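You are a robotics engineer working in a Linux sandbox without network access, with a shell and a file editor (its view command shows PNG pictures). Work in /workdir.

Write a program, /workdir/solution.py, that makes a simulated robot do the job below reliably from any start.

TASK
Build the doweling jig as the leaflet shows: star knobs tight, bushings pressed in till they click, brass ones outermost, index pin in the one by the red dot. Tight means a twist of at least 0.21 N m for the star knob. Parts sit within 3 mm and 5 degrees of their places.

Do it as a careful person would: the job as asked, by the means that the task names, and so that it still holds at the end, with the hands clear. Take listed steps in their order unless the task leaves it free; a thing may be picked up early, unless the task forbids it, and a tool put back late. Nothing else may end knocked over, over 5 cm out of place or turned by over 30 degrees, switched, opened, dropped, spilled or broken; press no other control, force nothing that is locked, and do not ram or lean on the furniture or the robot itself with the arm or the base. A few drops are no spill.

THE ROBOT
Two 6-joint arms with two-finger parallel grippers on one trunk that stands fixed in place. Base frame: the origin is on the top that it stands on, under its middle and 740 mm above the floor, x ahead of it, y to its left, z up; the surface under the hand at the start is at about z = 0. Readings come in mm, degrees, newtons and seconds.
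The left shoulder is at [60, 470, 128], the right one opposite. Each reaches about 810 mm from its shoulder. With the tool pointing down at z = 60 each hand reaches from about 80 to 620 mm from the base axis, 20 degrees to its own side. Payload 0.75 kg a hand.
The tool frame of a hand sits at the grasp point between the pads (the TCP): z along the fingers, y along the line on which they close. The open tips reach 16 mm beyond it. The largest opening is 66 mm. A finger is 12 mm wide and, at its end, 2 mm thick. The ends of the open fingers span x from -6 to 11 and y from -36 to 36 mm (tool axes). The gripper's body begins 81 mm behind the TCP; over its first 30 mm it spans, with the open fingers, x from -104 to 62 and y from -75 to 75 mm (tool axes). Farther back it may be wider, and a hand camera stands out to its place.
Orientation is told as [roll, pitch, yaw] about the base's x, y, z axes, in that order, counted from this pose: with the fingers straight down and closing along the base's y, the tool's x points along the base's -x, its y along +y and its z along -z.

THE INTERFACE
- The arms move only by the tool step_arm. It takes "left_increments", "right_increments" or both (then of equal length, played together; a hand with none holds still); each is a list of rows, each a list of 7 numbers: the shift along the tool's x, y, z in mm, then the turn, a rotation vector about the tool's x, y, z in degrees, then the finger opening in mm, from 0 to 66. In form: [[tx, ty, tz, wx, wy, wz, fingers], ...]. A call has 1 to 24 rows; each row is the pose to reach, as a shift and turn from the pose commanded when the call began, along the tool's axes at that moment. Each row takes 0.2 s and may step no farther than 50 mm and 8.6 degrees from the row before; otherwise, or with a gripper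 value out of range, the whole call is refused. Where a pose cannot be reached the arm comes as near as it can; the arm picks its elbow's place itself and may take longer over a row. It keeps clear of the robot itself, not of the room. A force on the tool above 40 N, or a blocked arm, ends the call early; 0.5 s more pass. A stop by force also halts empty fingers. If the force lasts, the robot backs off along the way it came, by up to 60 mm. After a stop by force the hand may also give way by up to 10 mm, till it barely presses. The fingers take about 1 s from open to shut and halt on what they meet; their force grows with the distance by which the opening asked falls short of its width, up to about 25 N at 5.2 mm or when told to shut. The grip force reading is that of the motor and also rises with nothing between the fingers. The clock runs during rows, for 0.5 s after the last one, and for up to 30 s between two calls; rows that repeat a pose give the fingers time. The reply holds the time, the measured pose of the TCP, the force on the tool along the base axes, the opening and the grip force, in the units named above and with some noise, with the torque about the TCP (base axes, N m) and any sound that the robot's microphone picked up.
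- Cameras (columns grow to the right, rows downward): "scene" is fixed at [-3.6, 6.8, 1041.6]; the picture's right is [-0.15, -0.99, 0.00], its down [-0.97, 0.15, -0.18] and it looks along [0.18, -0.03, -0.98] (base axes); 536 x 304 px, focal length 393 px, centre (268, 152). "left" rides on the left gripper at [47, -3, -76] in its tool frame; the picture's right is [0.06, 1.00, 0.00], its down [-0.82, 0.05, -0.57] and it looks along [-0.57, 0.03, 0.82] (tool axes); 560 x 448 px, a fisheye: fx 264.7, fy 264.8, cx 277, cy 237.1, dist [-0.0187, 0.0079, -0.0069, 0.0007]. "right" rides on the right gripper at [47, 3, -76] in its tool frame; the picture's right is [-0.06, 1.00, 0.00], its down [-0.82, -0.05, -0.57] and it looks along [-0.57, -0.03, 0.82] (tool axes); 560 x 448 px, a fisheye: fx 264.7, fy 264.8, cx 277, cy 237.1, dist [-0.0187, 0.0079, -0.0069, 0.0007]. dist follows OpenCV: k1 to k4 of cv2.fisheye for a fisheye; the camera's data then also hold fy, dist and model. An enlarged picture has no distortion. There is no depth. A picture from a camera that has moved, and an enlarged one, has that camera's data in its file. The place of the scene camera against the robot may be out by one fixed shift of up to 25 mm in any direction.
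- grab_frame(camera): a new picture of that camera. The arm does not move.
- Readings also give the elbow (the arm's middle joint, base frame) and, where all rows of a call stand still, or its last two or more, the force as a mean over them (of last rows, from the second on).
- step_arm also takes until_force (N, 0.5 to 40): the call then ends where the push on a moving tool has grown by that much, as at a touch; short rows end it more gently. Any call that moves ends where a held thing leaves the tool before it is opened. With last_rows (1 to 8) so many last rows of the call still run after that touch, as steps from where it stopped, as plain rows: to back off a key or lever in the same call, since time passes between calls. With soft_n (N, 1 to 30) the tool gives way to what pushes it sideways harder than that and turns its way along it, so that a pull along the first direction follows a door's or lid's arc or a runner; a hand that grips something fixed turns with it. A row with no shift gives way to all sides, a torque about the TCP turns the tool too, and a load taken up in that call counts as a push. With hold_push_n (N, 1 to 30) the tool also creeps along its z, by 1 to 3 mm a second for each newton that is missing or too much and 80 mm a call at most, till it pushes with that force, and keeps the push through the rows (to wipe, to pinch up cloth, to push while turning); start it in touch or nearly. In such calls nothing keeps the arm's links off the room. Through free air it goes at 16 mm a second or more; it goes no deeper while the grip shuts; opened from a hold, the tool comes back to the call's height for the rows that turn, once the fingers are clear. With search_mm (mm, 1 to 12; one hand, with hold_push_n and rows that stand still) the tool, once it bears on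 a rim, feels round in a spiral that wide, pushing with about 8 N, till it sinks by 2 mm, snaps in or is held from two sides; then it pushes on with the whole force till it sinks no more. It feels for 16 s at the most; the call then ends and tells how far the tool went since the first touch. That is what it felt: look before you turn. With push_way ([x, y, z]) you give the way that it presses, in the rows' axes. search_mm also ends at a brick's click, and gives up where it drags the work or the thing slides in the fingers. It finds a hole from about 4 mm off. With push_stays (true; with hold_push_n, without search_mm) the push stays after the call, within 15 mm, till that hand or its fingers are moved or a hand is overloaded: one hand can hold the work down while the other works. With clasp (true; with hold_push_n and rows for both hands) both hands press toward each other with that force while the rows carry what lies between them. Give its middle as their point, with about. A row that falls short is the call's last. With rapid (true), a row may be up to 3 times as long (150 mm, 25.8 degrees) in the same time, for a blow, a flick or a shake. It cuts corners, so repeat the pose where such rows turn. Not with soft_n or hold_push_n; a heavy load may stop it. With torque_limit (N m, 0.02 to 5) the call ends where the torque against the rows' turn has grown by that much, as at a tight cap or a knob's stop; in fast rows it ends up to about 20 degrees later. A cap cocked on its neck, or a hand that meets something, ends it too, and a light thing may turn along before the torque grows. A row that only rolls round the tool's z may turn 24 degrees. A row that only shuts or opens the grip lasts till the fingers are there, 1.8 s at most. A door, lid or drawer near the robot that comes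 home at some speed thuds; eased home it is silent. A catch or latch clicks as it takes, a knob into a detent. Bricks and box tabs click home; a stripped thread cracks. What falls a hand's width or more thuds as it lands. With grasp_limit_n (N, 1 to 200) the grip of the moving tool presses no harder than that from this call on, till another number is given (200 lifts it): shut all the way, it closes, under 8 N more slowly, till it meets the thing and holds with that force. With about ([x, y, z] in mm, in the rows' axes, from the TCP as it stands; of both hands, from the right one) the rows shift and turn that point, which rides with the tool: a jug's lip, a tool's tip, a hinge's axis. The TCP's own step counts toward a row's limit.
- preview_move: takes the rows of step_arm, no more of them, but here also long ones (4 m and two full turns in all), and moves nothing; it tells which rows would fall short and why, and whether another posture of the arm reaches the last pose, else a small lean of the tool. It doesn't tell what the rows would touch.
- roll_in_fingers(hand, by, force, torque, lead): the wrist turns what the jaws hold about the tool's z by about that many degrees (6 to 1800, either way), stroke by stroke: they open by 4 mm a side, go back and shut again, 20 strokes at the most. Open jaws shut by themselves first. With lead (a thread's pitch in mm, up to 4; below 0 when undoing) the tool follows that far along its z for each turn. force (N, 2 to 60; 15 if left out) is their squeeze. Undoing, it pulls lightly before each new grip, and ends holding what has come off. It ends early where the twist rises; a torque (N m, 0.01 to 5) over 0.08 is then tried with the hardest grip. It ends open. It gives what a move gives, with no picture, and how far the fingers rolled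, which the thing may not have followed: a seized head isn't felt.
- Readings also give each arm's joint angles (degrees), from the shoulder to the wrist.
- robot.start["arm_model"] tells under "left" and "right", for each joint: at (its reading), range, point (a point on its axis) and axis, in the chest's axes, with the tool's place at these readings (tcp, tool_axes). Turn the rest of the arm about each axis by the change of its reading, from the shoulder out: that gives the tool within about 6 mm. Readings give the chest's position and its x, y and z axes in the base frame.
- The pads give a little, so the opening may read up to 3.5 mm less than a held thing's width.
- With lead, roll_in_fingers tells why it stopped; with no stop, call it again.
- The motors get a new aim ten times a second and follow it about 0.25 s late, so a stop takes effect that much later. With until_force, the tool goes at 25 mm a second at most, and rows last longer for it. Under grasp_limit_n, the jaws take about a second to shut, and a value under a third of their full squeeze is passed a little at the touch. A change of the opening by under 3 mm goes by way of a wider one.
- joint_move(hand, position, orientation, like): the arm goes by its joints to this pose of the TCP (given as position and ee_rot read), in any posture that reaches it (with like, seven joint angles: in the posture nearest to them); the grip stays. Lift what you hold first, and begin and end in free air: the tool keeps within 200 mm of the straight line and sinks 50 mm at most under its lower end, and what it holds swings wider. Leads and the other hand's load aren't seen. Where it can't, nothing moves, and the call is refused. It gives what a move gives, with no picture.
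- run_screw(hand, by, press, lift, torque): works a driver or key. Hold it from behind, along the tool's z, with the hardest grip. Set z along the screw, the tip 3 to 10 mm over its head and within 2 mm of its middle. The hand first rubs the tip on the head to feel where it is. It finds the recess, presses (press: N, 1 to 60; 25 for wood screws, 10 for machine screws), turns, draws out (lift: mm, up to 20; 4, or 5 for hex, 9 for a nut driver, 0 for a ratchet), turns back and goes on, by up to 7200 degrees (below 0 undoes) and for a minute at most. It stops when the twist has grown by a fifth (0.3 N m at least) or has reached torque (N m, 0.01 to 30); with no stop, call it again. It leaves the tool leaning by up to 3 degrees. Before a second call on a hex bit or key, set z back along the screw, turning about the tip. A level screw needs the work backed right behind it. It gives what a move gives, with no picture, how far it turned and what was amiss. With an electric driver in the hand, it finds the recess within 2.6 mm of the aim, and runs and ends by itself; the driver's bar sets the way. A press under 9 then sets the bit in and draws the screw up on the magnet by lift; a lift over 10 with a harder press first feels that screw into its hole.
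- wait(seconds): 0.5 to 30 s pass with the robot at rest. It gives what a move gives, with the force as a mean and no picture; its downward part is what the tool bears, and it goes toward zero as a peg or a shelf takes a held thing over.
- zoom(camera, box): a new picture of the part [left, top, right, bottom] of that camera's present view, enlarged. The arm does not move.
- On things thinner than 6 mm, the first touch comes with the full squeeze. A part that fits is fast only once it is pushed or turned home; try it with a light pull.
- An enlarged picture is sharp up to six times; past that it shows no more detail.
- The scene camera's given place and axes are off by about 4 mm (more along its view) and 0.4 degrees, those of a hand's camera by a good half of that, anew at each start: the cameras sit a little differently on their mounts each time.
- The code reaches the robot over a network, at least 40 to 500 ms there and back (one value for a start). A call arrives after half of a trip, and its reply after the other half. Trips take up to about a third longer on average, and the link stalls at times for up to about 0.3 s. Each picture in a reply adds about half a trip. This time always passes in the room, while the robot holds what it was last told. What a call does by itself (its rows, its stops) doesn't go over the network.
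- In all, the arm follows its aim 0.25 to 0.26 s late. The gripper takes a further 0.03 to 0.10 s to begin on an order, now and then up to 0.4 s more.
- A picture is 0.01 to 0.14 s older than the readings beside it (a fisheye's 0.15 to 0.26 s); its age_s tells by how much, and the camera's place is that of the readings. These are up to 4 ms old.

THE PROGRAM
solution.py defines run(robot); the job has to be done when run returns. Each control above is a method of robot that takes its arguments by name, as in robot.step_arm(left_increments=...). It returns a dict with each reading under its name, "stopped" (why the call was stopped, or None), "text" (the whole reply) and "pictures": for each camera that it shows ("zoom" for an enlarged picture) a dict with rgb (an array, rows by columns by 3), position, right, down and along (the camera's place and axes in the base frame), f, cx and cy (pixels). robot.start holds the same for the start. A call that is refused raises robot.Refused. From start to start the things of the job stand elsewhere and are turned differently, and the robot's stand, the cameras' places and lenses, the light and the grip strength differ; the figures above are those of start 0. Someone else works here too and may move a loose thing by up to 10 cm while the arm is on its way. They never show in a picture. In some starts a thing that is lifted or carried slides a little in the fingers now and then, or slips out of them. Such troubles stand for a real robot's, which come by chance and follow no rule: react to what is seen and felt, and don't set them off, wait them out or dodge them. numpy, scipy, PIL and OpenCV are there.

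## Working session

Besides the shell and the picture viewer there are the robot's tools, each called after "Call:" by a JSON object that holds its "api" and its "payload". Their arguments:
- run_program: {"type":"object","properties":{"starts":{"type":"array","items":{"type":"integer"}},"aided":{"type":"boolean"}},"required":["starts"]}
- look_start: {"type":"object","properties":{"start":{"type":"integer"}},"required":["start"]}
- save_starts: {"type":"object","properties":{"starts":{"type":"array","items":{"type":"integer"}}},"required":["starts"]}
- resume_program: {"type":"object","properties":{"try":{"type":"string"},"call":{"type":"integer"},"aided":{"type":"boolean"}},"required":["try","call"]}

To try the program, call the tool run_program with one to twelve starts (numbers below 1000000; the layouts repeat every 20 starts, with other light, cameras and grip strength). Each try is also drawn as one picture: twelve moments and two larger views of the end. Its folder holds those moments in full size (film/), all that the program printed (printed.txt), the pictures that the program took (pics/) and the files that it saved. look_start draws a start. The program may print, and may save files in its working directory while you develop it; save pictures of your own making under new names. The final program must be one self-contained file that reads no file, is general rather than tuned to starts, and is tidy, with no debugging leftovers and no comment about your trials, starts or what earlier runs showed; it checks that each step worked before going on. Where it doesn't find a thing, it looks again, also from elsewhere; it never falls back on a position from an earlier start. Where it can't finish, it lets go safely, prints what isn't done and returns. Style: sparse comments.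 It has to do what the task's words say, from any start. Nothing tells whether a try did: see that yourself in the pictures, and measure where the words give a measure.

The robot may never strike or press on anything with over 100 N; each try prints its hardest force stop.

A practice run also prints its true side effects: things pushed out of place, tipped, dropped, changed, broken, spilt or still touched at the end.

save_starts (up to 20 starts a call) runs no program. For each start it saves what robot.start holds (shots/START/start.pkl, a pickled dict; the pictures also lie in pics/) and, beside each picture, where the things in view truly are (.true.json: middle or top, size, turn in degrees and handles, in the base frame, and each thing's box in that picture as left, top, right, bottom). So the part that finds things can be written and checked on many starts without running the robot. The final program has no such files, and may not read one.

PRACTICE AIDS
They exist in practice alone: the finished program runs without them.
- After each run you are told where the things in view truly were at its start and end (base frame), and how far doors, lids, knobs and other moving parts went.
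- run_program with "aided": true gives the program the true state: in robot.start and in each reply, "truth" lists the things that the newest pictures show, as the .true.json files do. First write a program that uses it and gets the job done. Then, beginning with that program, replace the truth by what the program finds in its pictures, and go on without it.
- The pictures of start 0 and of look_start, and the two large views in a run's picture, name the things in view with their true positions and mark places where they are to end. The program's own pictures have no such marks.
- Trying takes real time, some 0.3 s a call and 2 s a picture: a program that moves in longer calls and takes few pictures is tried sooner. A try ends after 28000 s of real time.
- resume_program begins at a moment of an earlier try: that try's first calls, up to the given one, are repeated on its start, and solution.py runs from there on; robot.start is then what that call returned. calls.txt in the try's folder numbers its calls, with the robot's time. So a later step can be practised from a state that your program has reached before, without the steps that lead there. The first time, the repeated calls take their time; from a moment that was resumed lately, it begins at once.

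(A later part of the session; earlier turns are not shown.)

```bash
cd /workdir && wc -l src/*.py && cat src/j_job.py
```

```text
   105 src/a_geom.py
   286 src/b_shapes.py
   184 src/c_view.py
   139 src/d_belief.py
   279 src/e_arm.py
   105 src/f_cell.py
   101 src/g_search.py
   108 src/h_move.py
   275 src/i_find.py
   529 src/j_job.py
  2111 total


# ---------------------------------------------------------------- the job

TRIES = 8
TIGHT, WIDE, STROKE = 0.35, 54.0, 299.0
FULL_TURN = 360 * (KNOB.entry - 0.5) / PITCH
FINGERTIP = np.array([0, 0, TIP_Z])
PLAY = {PLATE: doubt([0.3, 0.3, 0.2], [0.2, 0.1, 0.15]), WASHER: doubt(0.3, 0.5), KNOB: doubt([0.3, 0.3, 1], [0.5, 0.5, 15]),
        BUSHING: doubt([0.15, 0.15, 0.5], 0.5), PIN: doubt([0.2, 0.2, 1.5], 0.7)}


class Job(Finder):
    """The steps of the leaflet."""

    def __init__(self, robot):
        super().__init__(robot)
        self.plate.seat = pose([0, -STUD_Y, PLATE_H])
        for washer, knob, x in zip(self.washers, self.knobs, (STUD_X, -STUD_X)):
            washer.seat = pose([x, 0, PLATE_H + WASHER.height])
            knob.seat = raised(washer.seat, KNOB.height)
        for bushing, x in zip(self.steel + self.brass, STEEL_X + BRASS_X):
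            bushing.seat = self.plate.seat @ pose([x, SEAT_Y, HEAD_H])
        self.pin.seat = raised(min(self.brass, key=lambda bushing: abs(bushing.seat[0, 3] - DOT_X)).seat, PIN_STANDS)

    def free_map(self, skip):
        """How far each spot of the bench lies from what stands on it."""
        taken = self.clutter | np.any([self.room(grid(BENCH_X, BENCH_Y, z), skip) < 2 for z in (6, 18, 35)], 0)
        return 4 * ndimage.distance_transform_edt(~taken)

    def choose_site(self):
        """A pose for the fence where both hands reach the studs and the knobs can be turned."""
        sites = [flat(x, y, FENCE_H, deg) for x, y, deg in product(range(170, 340, 8), range(-104, 105, 8), range(0, 360, 10))]
        sites = np.array([self.fence.T, self.fence.T @ flat(0, 0, 0, 180)] + sites)
        outline = [(x, y, 0) for x in np.linspace(-130, 130, 14) for y in (-40, -11, 18)]
        X = np.array([(STUD_X, 0, 0), (-STUD_X, 0, 0)] + outline) @ sites[:, :3, :3].transpose(0, 2, 1) + sites[:, None, :3, 3]
        cells = [(X[..., 0] - BENCH_X[0]) / 4, (X[..., 1] - BENCH_Y[0]) / 4]
        low = ndimage.map_coordinates(self.free_map([self.fence]), cells, order=1).min(1)
        high = self.room(X[:, :2] + [0, 0, 135]).min(1)
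        left, right = (np.linalg.norm((X - arm.shoulder)[..., :2], axis=2) for arm in self.arms)
        costs = (2 * lack(low, 28) + 40 * lack(low, 10) + 0.7 * lack(high, 140) + 10 * lack(high, 105)
                 + lack(540, right[:, :2].max(1)) + 10 * lack(564, right[:, :2].max(1)) + 0.1 * right[:, 2:].mean(1)
                 + 0.5 * lack(555, left[:, :2].max(1)) + 10 * lack(600, left[:, :2].max(1)))
        costs[:2] -= 15
        k = costs.argmin()
        print("   site", k, sites[k][:2, 3], round(yaw_of(sites[k])), "cost %.0f low %.0f high %.0f left %.0f right %.0f" % (costs[k], low[k], high[k], left[k, :2].max(), right[k, :2].max()))
        return sites[k]

    def free_spot(self, part, arms):
        """A pose on the bench where these arms can put the part down and take it up again at ease."""
        X = grid(BENCH_X, BENCH_Y, 0)
        reach = np.array([np.linalg.norm((X - arm.shoulder)[..., :2], axis=2) for arm in arms])
        need = np.linalg.norm(part.shape.cloud()[:, :2], axis=1).max() + 35
        costs = (5 * lack(self.free_map([part]), need) + lack(self.room(X + [0, 0, 120], [part]), 140)
                 + (lack(reach, 290) + lack(480, reach) + 5 * lack(560, reach)).sum(0)
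                 + 5 * lack(450, abs(X[..., 1])) + 0.05 * np.linalg.norm(X - part.T[:3, 3], axis=2))
        return flat(*X.reshape(-1, 3)[costs.argmin(), :2], part.kind.height, yaw_of(part.T))

    def stopover(self, arm, part, target):
        """Where an arm should put a part for it to be taken on to the target, if need be by the other arm."""
        alone = self.best_turn(arm, part, part.kind.grip(0), target)[0] < UNFIT
        return self.free_spot(part, [arm] if alone else self.arms)

    # ---- taking up and putting down

    def fetch(self, part, target):
        """The arm that holds the part in a way that serves for the target. That may take a stop on the bench."""
        if part.held:
            arm = part.parent
            if part.kind.suits(part.local) and self.best_turn(arm, part, part.local, target)[0] < UNFIT:
                return arm
            self.put_down(arm, self.stopover(arm, part, target))
        self.locate(part)
        if self.best_grasp(part, target, part.kind.lean) is None:
            spot = self.stopover(self.nearest_arm(part.T[:3, 3]), part, target)
            self.put_down(self.take(part, spot, max(LEANS)), spot)
        arm = self.take(part, target, part.kind.lean)
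        if not part.kind.suits(part.local):
            raise Trouble(f"the {part.name} sits badly in the fingers")
        return arm

    def seize(self, part, target, lean):
        kind, grasp = part.kind, self.best_grasp(part, target, lean)
        if grasp is None:
            part.lose()
            raise Trouble(f"no hand can take the {part.name} to its place")
        arm, grip = grasp
        if not kind.big:
            deg = np.arctan2(-grip[1, 0], grip[1, 1]) / DEG
            deg -= wrap(deg, kind.period) if kind.period else 0
            part.turn(deg)
            grip = grip @ flat(0, 0, 0, deg)

        def goal(mm=0.0):
            return raised(part.T @ inv(grip), mm)
        planned = goal()
        self.travel(arm, goal(kind.depth + 20), kind.opening)
        if part.parent in (self.block, self.fence):
            self.sight(arm, self.jig if part.parent is self.fence else self.block)
        view = self.sight(arm, part)
        if part is self.plate:
            self.face_plate(view)
        if differ(planned, goal(), 15, 15):
            raise Trouble(f"the {part.name} lies otherwise than it seemed")
        over = arm.eased(goal(kind.depth + 6))
        arm.follow(arm.line(arm.T, over) + arm.line(over, arm.short_of(goal(), 5))[1:], 12)
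        arm.aim(goal(), FINGERTIP, 0.6)
        for _ in range(2):
            if arm.T[2, 3] > goal(1)[2, 3]:
                arm.dip(goal(), FINGERTIP, touching=True)
        miss = gap(goal(), arm.T)
        if np.linalg.norm(miss[:2]) > 4 or miss[2] < -4:
            raise Trouble(f"the fingers did not get round the {part.name}")
        arm.fingers(0)
        if not arm.grips(kind):
            arm.fingers(kind.opening)
            part.lose()
            raise Trouble(f"the fingers missed the {part.name}")
        part.hand_to(arm, doubt([0.7, 0.7 + abs(miss[1]), 0.7], [1, 2, 2]))
        arm.held = part
        return arm

    def take(self, part, target, lean):
        arm, part.fast = self.seize(part, target, lean), False
        arm.rise(part.kind.draw + 6, 8, rest=2)
        self.check_grip(arm)
        return arm

    def check_grip(self, arm, around=()):
        """Measures how the held part lies between the fingers."""
        part = arm.held
        part.loosen([0.15, 0.1, 0.15], [0.2, 0.5, 0.2])
        view = self.picture(arm, None if part.kind.big else np.vstack([*(ball(p, 5) for p in part.cloud()), *around]))
        if not arm.grips(part.kind) or not (self.match(view, part, SLID, 0.7) or self.match(view, part, 6 * SLID)):
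            self.shed(arm)
            raise Trouble(f"the {part.name} has slipped in the fingers")
        return view

    def shed(self, arm):
        """Frees the hand of its part, however that lies between the fingers."""
        part = arm.held
        if arm.grips(part.kind):
            p = self.free_spot(part, [arm])[:3, 3] + (TIP_Z - part.kind.depth) * UP
            low = arm.eased(facing(p, arm.bearing(p) + arm.roll(arm.T)))
            self.travel(arm, raised(low, 45))
            arm.go(low, 5, touching=True)
        self.let_go(arm)
        part.lose()

    def let_go(self, arm):
        part = arm.held
        part.hand_to(None, doubt([1, 1, 2], 1))
        arm.held = None
        arm.fingers(part.kind.opening)

    def put_down(self, arm, target):
        part = arm.held
        deg = self.best_turn(arm, part, part.local, target)[1]

        def goal(mm):
            return raised(target @ flat(0, 0, 0, deg) @ inv(part.local), mm)
        self.travel(arm, goal(45))
        self.check_grip(arm)
        low = part.kind.clearance(part.local)
        for mm, pace in ((low + 6, 8), (low - 2, 3)):
            arm.go(goal(mm), pace, touching=True)
            if arm.T[2, 3] > goal(mm + 6)[2, 3]:
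                self.clutter |= self.footprint(part.kind, target)
                raise Trouble(f"something lies under the {part.name}")
        self.let_go(arm)
        part.rests()
        arm.rise(part.kind.depth + 25, rest=2)
        self.sight(arm, part)

    # ---- fitting

    def sight_studs(self, arm, over):
        """The held plate would hide the fence from above, so the studs are looked at from two places beside it."""
        shifts = product(range(-120, 121, 30), (-110, -80, 80, 110), (0, -40, -80))
        poses = [arm.eased(over @ pose(shift)) for shift in shifts]
        X = np.vstack([hand_cloud(OPEN), apply(arm.held.local, PLATE.shape.cloud())])
        ends = apply(self.fence.T, np.vstack([ball([x, 0, 0], 22) for x in (STUD_X, -STUD_X)]))
        costs = 8 * lack(self.room(np.array([apply(T, X) for T in poses]), [arm.held]).min(1), 12)
        costs += [150 * (1 - arm.shown(T, ends)) + 0.3 * np.linalg.norm((T - over)[:3, 3]) + 3 * tilt_of(inv(over) @ T)
                  + 5 * lack(arm.slack(T), 0) for T in poses]
        for _ in range(2):
            best = poses[costs.argmin()]
            print("   stud view", (inv(over) @ best)[:3, 3], "shown %.2f cost %.0f" % (arm.shown(best, ends), costs.min()))
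            self.travel(arm, best)
            self.sight(arm, self.fence)
            costs += [lack(apart(T, best), 40) for T in poses]

    def place(self, part):
        self.locate(self.jig)
        return self.fence.T @ part.seat

    def home(self, arm, mm=0.0):
        """The tool's pose that holds its part so high above the seat."""
        return raised(self.fence.T @ arm.held.seat @ inv(arm.held.local), mm)

    def height(self, arm):
        foot = apply(arm.held.local, [0, 0, -arm.held.kind.height])
        return (apply(arm.T, foot) - apply(self.home(arm), foot))[2]

    def seated(self, part, aside, above):
        """Whether a part that no hand holds sticks in its seat, give or take so many millimetres."""
        self.locate(part)
        off = inv(self.place(part)) @ part.T
        if part.held or np.linalg.norm(off[:2, 3]) > aside or off[2, 3] > above or tilt_of(off) > 2 * aside:
            return False
        part.hand_to(self.fence, EXACT)
        return True

    def turn_seat(self, part):
        if not part.kind.big:
            part.seat = flat(*part.seat[:3, 3], yaw_of(inv(self.fence.T) @ part.T))

    def take_seated(self, part):
        """Takes hold of a part that must not be pulled, as it could lift the jig."""
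        arm, part.fast = self.seize(part, self.place(part), part.kind.lean), True
        self.turn_seat(part)
        return arm

    def enter(self, arm, deg=None):
        """Lines the held part up with its seat, turned by `deg`, and starts it in."""
        part, kind = arm.held, arm.held.kind
        if deg is None:
            deg = self.best_turn(arm, part, part.local, self.place(part))[1]
        part.seat = part.seat @ flat(0, 0, 0, deg)

        def goal(mm=0.0):
            return self.home(arm, kind.entry + mm)

        def check(around=()):
            grip, view = part.local, self.check_grip(arm, around)
            if differ(grip, part.local, 5, 5) or not kind.suits(part.local):
                raise Trouble(f"the {part.name} has slid in the fingers")
            return view
        if kind.big:
            self.sight_studs(arm, goal(24))
            self.travel(arm, arm.eased(goal(40)))
            check()
        else:
            self.travel(arm, arm.eased(goal(24)))
            self.sight(arm, self.jig)
        arm.go(arm.short_of(goal(), 7), 12, rest=2)
        self.match(check([ball(apply(self.place(part), [0, 0, -kind.height / 2]), 24)]), self.jig)
        foot = apply(part.local, [0, 0, -kind.height])
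        if differ(arm.T, arm.short_of(goal(), 7), 4, 1.5 if kind.big else 3.5) or self.height(arm) < kind.entry + 2:
            arm.go(arm.short_of(goal(), 7), 6)
        arm.aim(goal(), foot, 0.45 if kind.big else 0.35, 0.2 if kind.big else 3)
        report(arm, goal(), foot, "aimed")
        arm.dip(goal(-3.5), foot, touching=True)
        report(arm, goal(), foot, "dipped")
        if kind is KNOB:
            check()
            if np.linalg.norm((apply(arm.T, foot) - apply(goal(), foot))[:2]) > 1.5:
                raise Trouble("the star knob missed its stud")
            return
        for mm in (1.0, 1.9):
            if self.height(arm) > kind.entry - 2.2:
                arm.wiggle(goal(), foot, mm, 6 if kind.big else 3)
                report(arm, goal(), foot, "wiggled")
        if self.height(arm) > kind.entry - 2:
            self.fence.loosen([1, 1, 0], [0, 0, 0.5])
            raise Trouble(f"the {part.name} did not go in")

    def lower(self, arm):
        """Lowers a part that has started in, with a wiggle where it sticks. A small one slides the last bit by itself."""
        part, kind = arm.held, arm.held.kind
        foot, low = apply(part.local, [0, 0, -kind.height]), kind.clearance(part.local)
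        low = low if kind.big else max(low + 0.5, kind.entry - 8)
        for mm in (0, 1.2, 2.2):
            if mm:
                self.check_grip(arm)
                if tilt_of(inv(self.place(part)) @ part.T) > 8:
                    break
                arm.wiggle(self.home(arm, low), foot, mm, 3)
            if kind.big:
                arm.go(self.home(arm, low - 1.2), 3.5, touching=True)
            else:
                arm.dip(self.home(arm, low), foot, touching=True)
            report(arm, self.home(arm, low), foot, "down")
            if self.height(arm) < low + (2.5 if kind.big else 3.5):
                return
        self.fence.loosen([2, 2, 0], [0, 0, 1])
        raise Trouble(f"the {part.name} sticks")

    def leave(self, arm, mm=0.0):
        """Lets a part go in its seat, which it may still be `mm` short of."""
        part = arm.held
        self.turn_seat(part)
        self.let_go(arm)
        part.put(self.fence, raised(part.seat, mm / 2), PLAY[part.kind] + doubt([0, 0, mm / 2], 0))
        self.fence.loosen([1, 1, 0], [0, 0, 0.5])
        arm.rise(part.kind.depth + 18, 8, rest=2)

    def inspect(self, part):
        """Looks, if need be from a second place, whether a part that was let go sits in its seat."""
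        arm = min(self.arms, key=lambda arm: np.linalg.norm((arm.T - part.T)[:3, 3]))
        for again in (np.linalg.norm((arm.T - part.T)[:3, 3]) > 60, True):
            if again:
                arm = self.nearest_arm(part.T[:3, 3])
                self.overlook(arm, part.cloud(), part.T[2, 3] + 75)
            if not part.kind.big:
                self.sight(arm, self.jig)
            if self.match(self.close_up(arm, part), part, NUDGED if part.kind.big else None, 0.75 if part.kind.big else 0.6):
                print("   height %.1f" % (part.local[2, 3] - part.seat[2, 3]))
                if self.seated(part, 4, 2.5):
                    return
        part.lose()
        raise Trouble(f"the {part.name} does not sit in its place")

    def lay_fence(self):
        for part in (self.fence, self.pin, *self.knobs):
            self.locate(part)
        site = self.choose_site()
        if self.fence.parent or apart(site, self.fence.T) > 1 or abs(wrap(yaw_of(inv(site) @ self.fence.T), 180)) > 1:
            self.put_down(self.fetch(self.fence, site), site)
        if abs(yaw_of(inv(site) @ self.fence.T)) > 90:
            self.fence.turn(180)

    def fit_loose(self, part):
        """Fits a part that only has to be lowered into place."""
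        if not self.seated(part, 4, 2.5):
            arm = self.fetch(part, self.place(part))
            self.enter(arm)
            self.lower(arm)
            self.leave(arm)
        self.inspect(part)

    def fit_plate(self, plate):
        """A plate that has fallen against the fence can be gripped only once the fence is out of the way."""
        self.locate(plate)
        if plate.parent is None and not self.seated(plate, 4, 2.5) and not self.best_grasp(plate, self.place(plate), PLATE.lean):
            self.lay_fence()
        self.fit_loose(plate)
        plate.company.append(self.fence)

    def fit_washer(self, washer):
        self.fit_loose(washer)
        self.plate.company.append(washer)

    def sweep(self, arm):
        """The widest range of the wrist's roll in which the hand turns its knob freely."""
        p, rolls = self.place(arm.held)[:3, 3], np.arange(-160, 161, 10)
        X = np.array([apply(facing(p, arm.bearing(p) + roll), hand_cloud(WIDE)) for roll in rolls])
        runs, count = ndimage.label(self.room(X, [arm.held, *self.washers]).min(1) > 4)
        free = max((rolls[runs == k] for k in range(1, count + 1)), key=len, default=[0])
        if np.ptp(free) < 70:
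            raise Trouble("there is no room to turn the knob")
        return free[0], free[-1]

    def unsettle(self, knob):
        """Allows for the jig having swung about a knob's stud."""
        stud = adjoint(knob.seat)
        self.belief.loosen(self.fence, stud @ doubt([1.5, 1.5, 0], [0, 0, 2]) @ stud.T)

    def lifts_jig(self, arm):
        """A light pull. This end of the jig rises with a knob that has taken the thread."""
        knob, low, x = arm.held, arm.T, arm.held.seat[0, 3]
        for mm in (8, 11, 14):
            if arm.T[2, 3] < low[2, 3] + 6:
                arm.dip(raised(low, mm), FINGERTIP, touching=True)
        hinge, stud = self.fence.T @ pose([-1.2 * x, 0, -FENCE_H]), adjoint(inv(self.plate.local) @ pose(knob.seat[:3, 3]))
        lift = hinge @ pose(R=turn([0, (1 + low[2, 3] - arm.T[2, 3]) / (2.2 * x), 0])) @ inv(hinge)
        sway, lead = stud @ doubt([1, 1, 1.2], [2, 0.4, 1]) @ stud.T, 0
        for view in (self.picture(arm), self.picture(arm, ball(knob.T[:3, 3], 55))):
            rose, stayed = self.fit_whole(view, self.plate, sway, lift), self.fit_whole(view, self.plate, EXACT)
            lead += rose.merit - stayed.merit if rose and stayed else 0
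            print("   pull %.1f rose %.2f stayed %.2f" % (arm.T[2, 3] - low[2, 3], rose.merit, stayed.merit))
        return lead > -0.04

    def start_knob(self, arm, low, high):
        """Sets the held knob on its stud and gives it a first turn. Let go before it is fast, it would topple."""
        knob, p = arm.held, self.place(arm.held)[:3, 3]
        self.enter(arm, yaw_of(inv(self.place(knob)) @ facing(p, arm.bearing(p) + high - 4) @ knob.local))
        knob.turned, arm.squeeze = min(arm.roll(arm.T) - low, STROKE), LIGHT
        arm.spin(knob.turned, 22, lead=knob.turned / 360 * PITCH)
        self.unsettle(knob)
        down = raised(arm.T, -0.5)
        if not self.lifts_jig(arm):
            arm.spin(-knob.turned - 4, 22)
            raise Trouble("the star knob did not take the thread")
        arm.dip(down, FINGERTIP, touching=True)

    def fit_knob(self, knob):
        started = self.seated(knob, 12, KNOB.entry + 7)
        arm = self.take_seated(knob) if started else self.fetch(knob, self.place(knob))
        low, high = self.sweep(arm)
        if not started:
            self.start_knob(arm, low, high)
        knob.fast = True
        self.unsettle(knob)
        tight = self.tighten(arm, low, high)
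        if not 0.8 <= knob.turned / FULL_TURN <= 1.6:
            self.unscrew(arm, low, high)
            raise Trouble("the star knob did not take the thread")
        self.leave(arm)
        if not tight:
            raise Trouble("the star knob is not yet tight")
        with suppress(Trouble):
            self.sight(arm, self.jig)

    def regrip(self, arm, deg):
        """Takes the knob anew, whole lobes farther round and at the height that its thread has led it to."""
        rise = lack(arm.held.turned / 360 * PITCH, KNOB.entry - 1) - self.height(arm)
        arm.anchor = arm.anchor + arm.to_go(raised(arm.T, 0.6 * rise), FINGERTIP) * SHOULDER
        arm.hover(then=WIDE, rest=2)
        arm.spin(np.fix(deg / 60) * 60, then=0)
        print("   regrip", arm.T[:3, 3], "rise %.1f" % rise, arm.opening, "idle", round(arm.twist, 2), arm.force)
        if arm.opening < 0.75 * KNOB.width:
            raise Trouble("the fingers have lost the star knob")

    def tighten(self, arm, low, high):
        """Turns the held knob down in strokes. Lest the jig rock or turn along, the grip is light at first,
        and near the end the hand slows and bears down."""
        knob, steps, bearing, arm.anchor = arm.held, 0, 0, arm.q
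        while not (steps > 1 and arm.twist > TIGHT):
            roll, free = arm.roll(arm.T), FULL_TURN - 90 - knob.turned
            if knob.turned > 1.6 * FULL_TURN or steps > 16:
                return False
            push = 14 + steps // 4 * 3 if steps or free < 12 else 0
            arm.squeeze = FIRM if push else LIGHT
            if roll - low < 12:
                self.regrip(arm, roll - high - 5)
                bearing, steps = 0, min(steps, 1)
                continue
            if push != bearing:
                arm.hover(push=push)
                bearing = push
            if steps:
                arm.spin(3, 1.5)
                steps = steps + 1 if steps < 4 or arm.twist > 0.12 else 0
                print("   step %.2f" % arm.twist, arm.force, arm.T[:3, 3])
            else:
                most, rate, limit = (110, 5, 0.07) if push else (min(free, STROKE), 22, 0.1)
                deg = min(roll - low, most)
                if arm.spin(deg, rate, lead=deg / 360 * PITCH, torque_limit=limit)["stopped"]:
                    steps, bearing = 1, 0
                print("   stroke", round(knob.turned + roll - arm.roll(arm.T)), arm.T[:3, 3], "twist %.2f" % arm.twist, arm.force)
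            knob.turned += roll - arm.roll(arm.T)
        print("   tight after", round(knob.turned))
        return True

    def unscrew(self, arm, low, high):
        knob = arm.held
        knob.turned = min(knob.turned, FULL_TURN + 90)
        while knob.turned > -200:
            if high - arm.roll(arm.T) < 12:
                self.regrip(arm, arm.roll(arm.T) - low + 5)
            stroke = min(high - arm.roll(arm.T), STROKE)
            arm.spin(-stroke, 15, lead=-stroke / 360 * PITCH)
            knob.turned -= stroke
        knob.turned, knob.fast = 0.0, False

    def fit_bushing(self, bushing):
        pressed, clicks = bushing.fast, self.clicks
        if self.seated(bushing, 8, 7):
            arm = self.take_seated(bushing)
        else:
            arm, pressed = self.fetch(bushing, self.place(bushing)), False
            self.enter(arm)
        bushing.fast = True
        for push in (0, 6, 12, 20):
            if self.clicks > clicks or not arm.grips(BUSHING):
                break
            with suppress(Trouble):
                arm.go(self.home(arm, 0 if push else 3), 2 if push else 3, push=push, touching=True)
            report(arm, self.home(arm), FINGERTIP, "push %d" % push)
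        print("   click", self.clicks - clicks)
        if self.clicks == clicks and not (pressed and self.height(arm) < 1):
            raise Trouble(f"the {bushing.name} did not click")
        with suppress(Trouble):
            self.leave(arm)

    # ---- the whole

    def recover(self):
        """Notes what has left the fingers and takes the hands up."""
        self.call("wait", seconds=0.5)
        for arm in self.arms:
            arm.squeeze = FIRM
            if arm.held and arm.held.fast:
                self.leave(arm, 6)
            if arm.held and not arm.grips(arm.held.kind):
                self.shed(arm)
            if arm.T[2, 3] < 130:
                arm.rise(30, 8)

    def persist(self, step, *arguments):
        for attempt in range(TRIES):
            try:
                if attempt:
                    self.recover()
                return step(*arguments)
            except Trouble as trouble:
                if attempt == TRIES - 1:
                    raise
                print(f"Trying again: {trouble}.")

    def withdraw(self):
        for arm in sorted(self.arms, key=lambda arm: arm.parked):
            for _ in range(3):
                with suppress(Trouble):
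                    if arm.held:
                        self.recover()
                    if arm.held:
                        self.shed(arm)
                    self.park(arm)

    def steps(self):
        fitting = [(self.fit_plate, [self.plate]), (self.fit_washer, self.washers), (self.fit_knob, self.knobs),
                   (self.fit_bushing, self.steel + self.brass), (self.fit_loose, [self.pin])]
        return ([("looking round", self.survey), ("fence", self.lay_fence)]
                + [(part.name, fit, part) for fit, parts in fitting for part in parts])


def run(robot):
    job = Job(robot)
    steps = job.steps()
    try:
        while steps:
            job.persist(*steps[0][1:])
            steps.pop(0)
        print("The jig is built.")
    except Trouble as trouble:
        print(f"Stopped: {trouble}. Not done: {', '.join(step[0] for step in steps)}.")
    job.withdraw()
```

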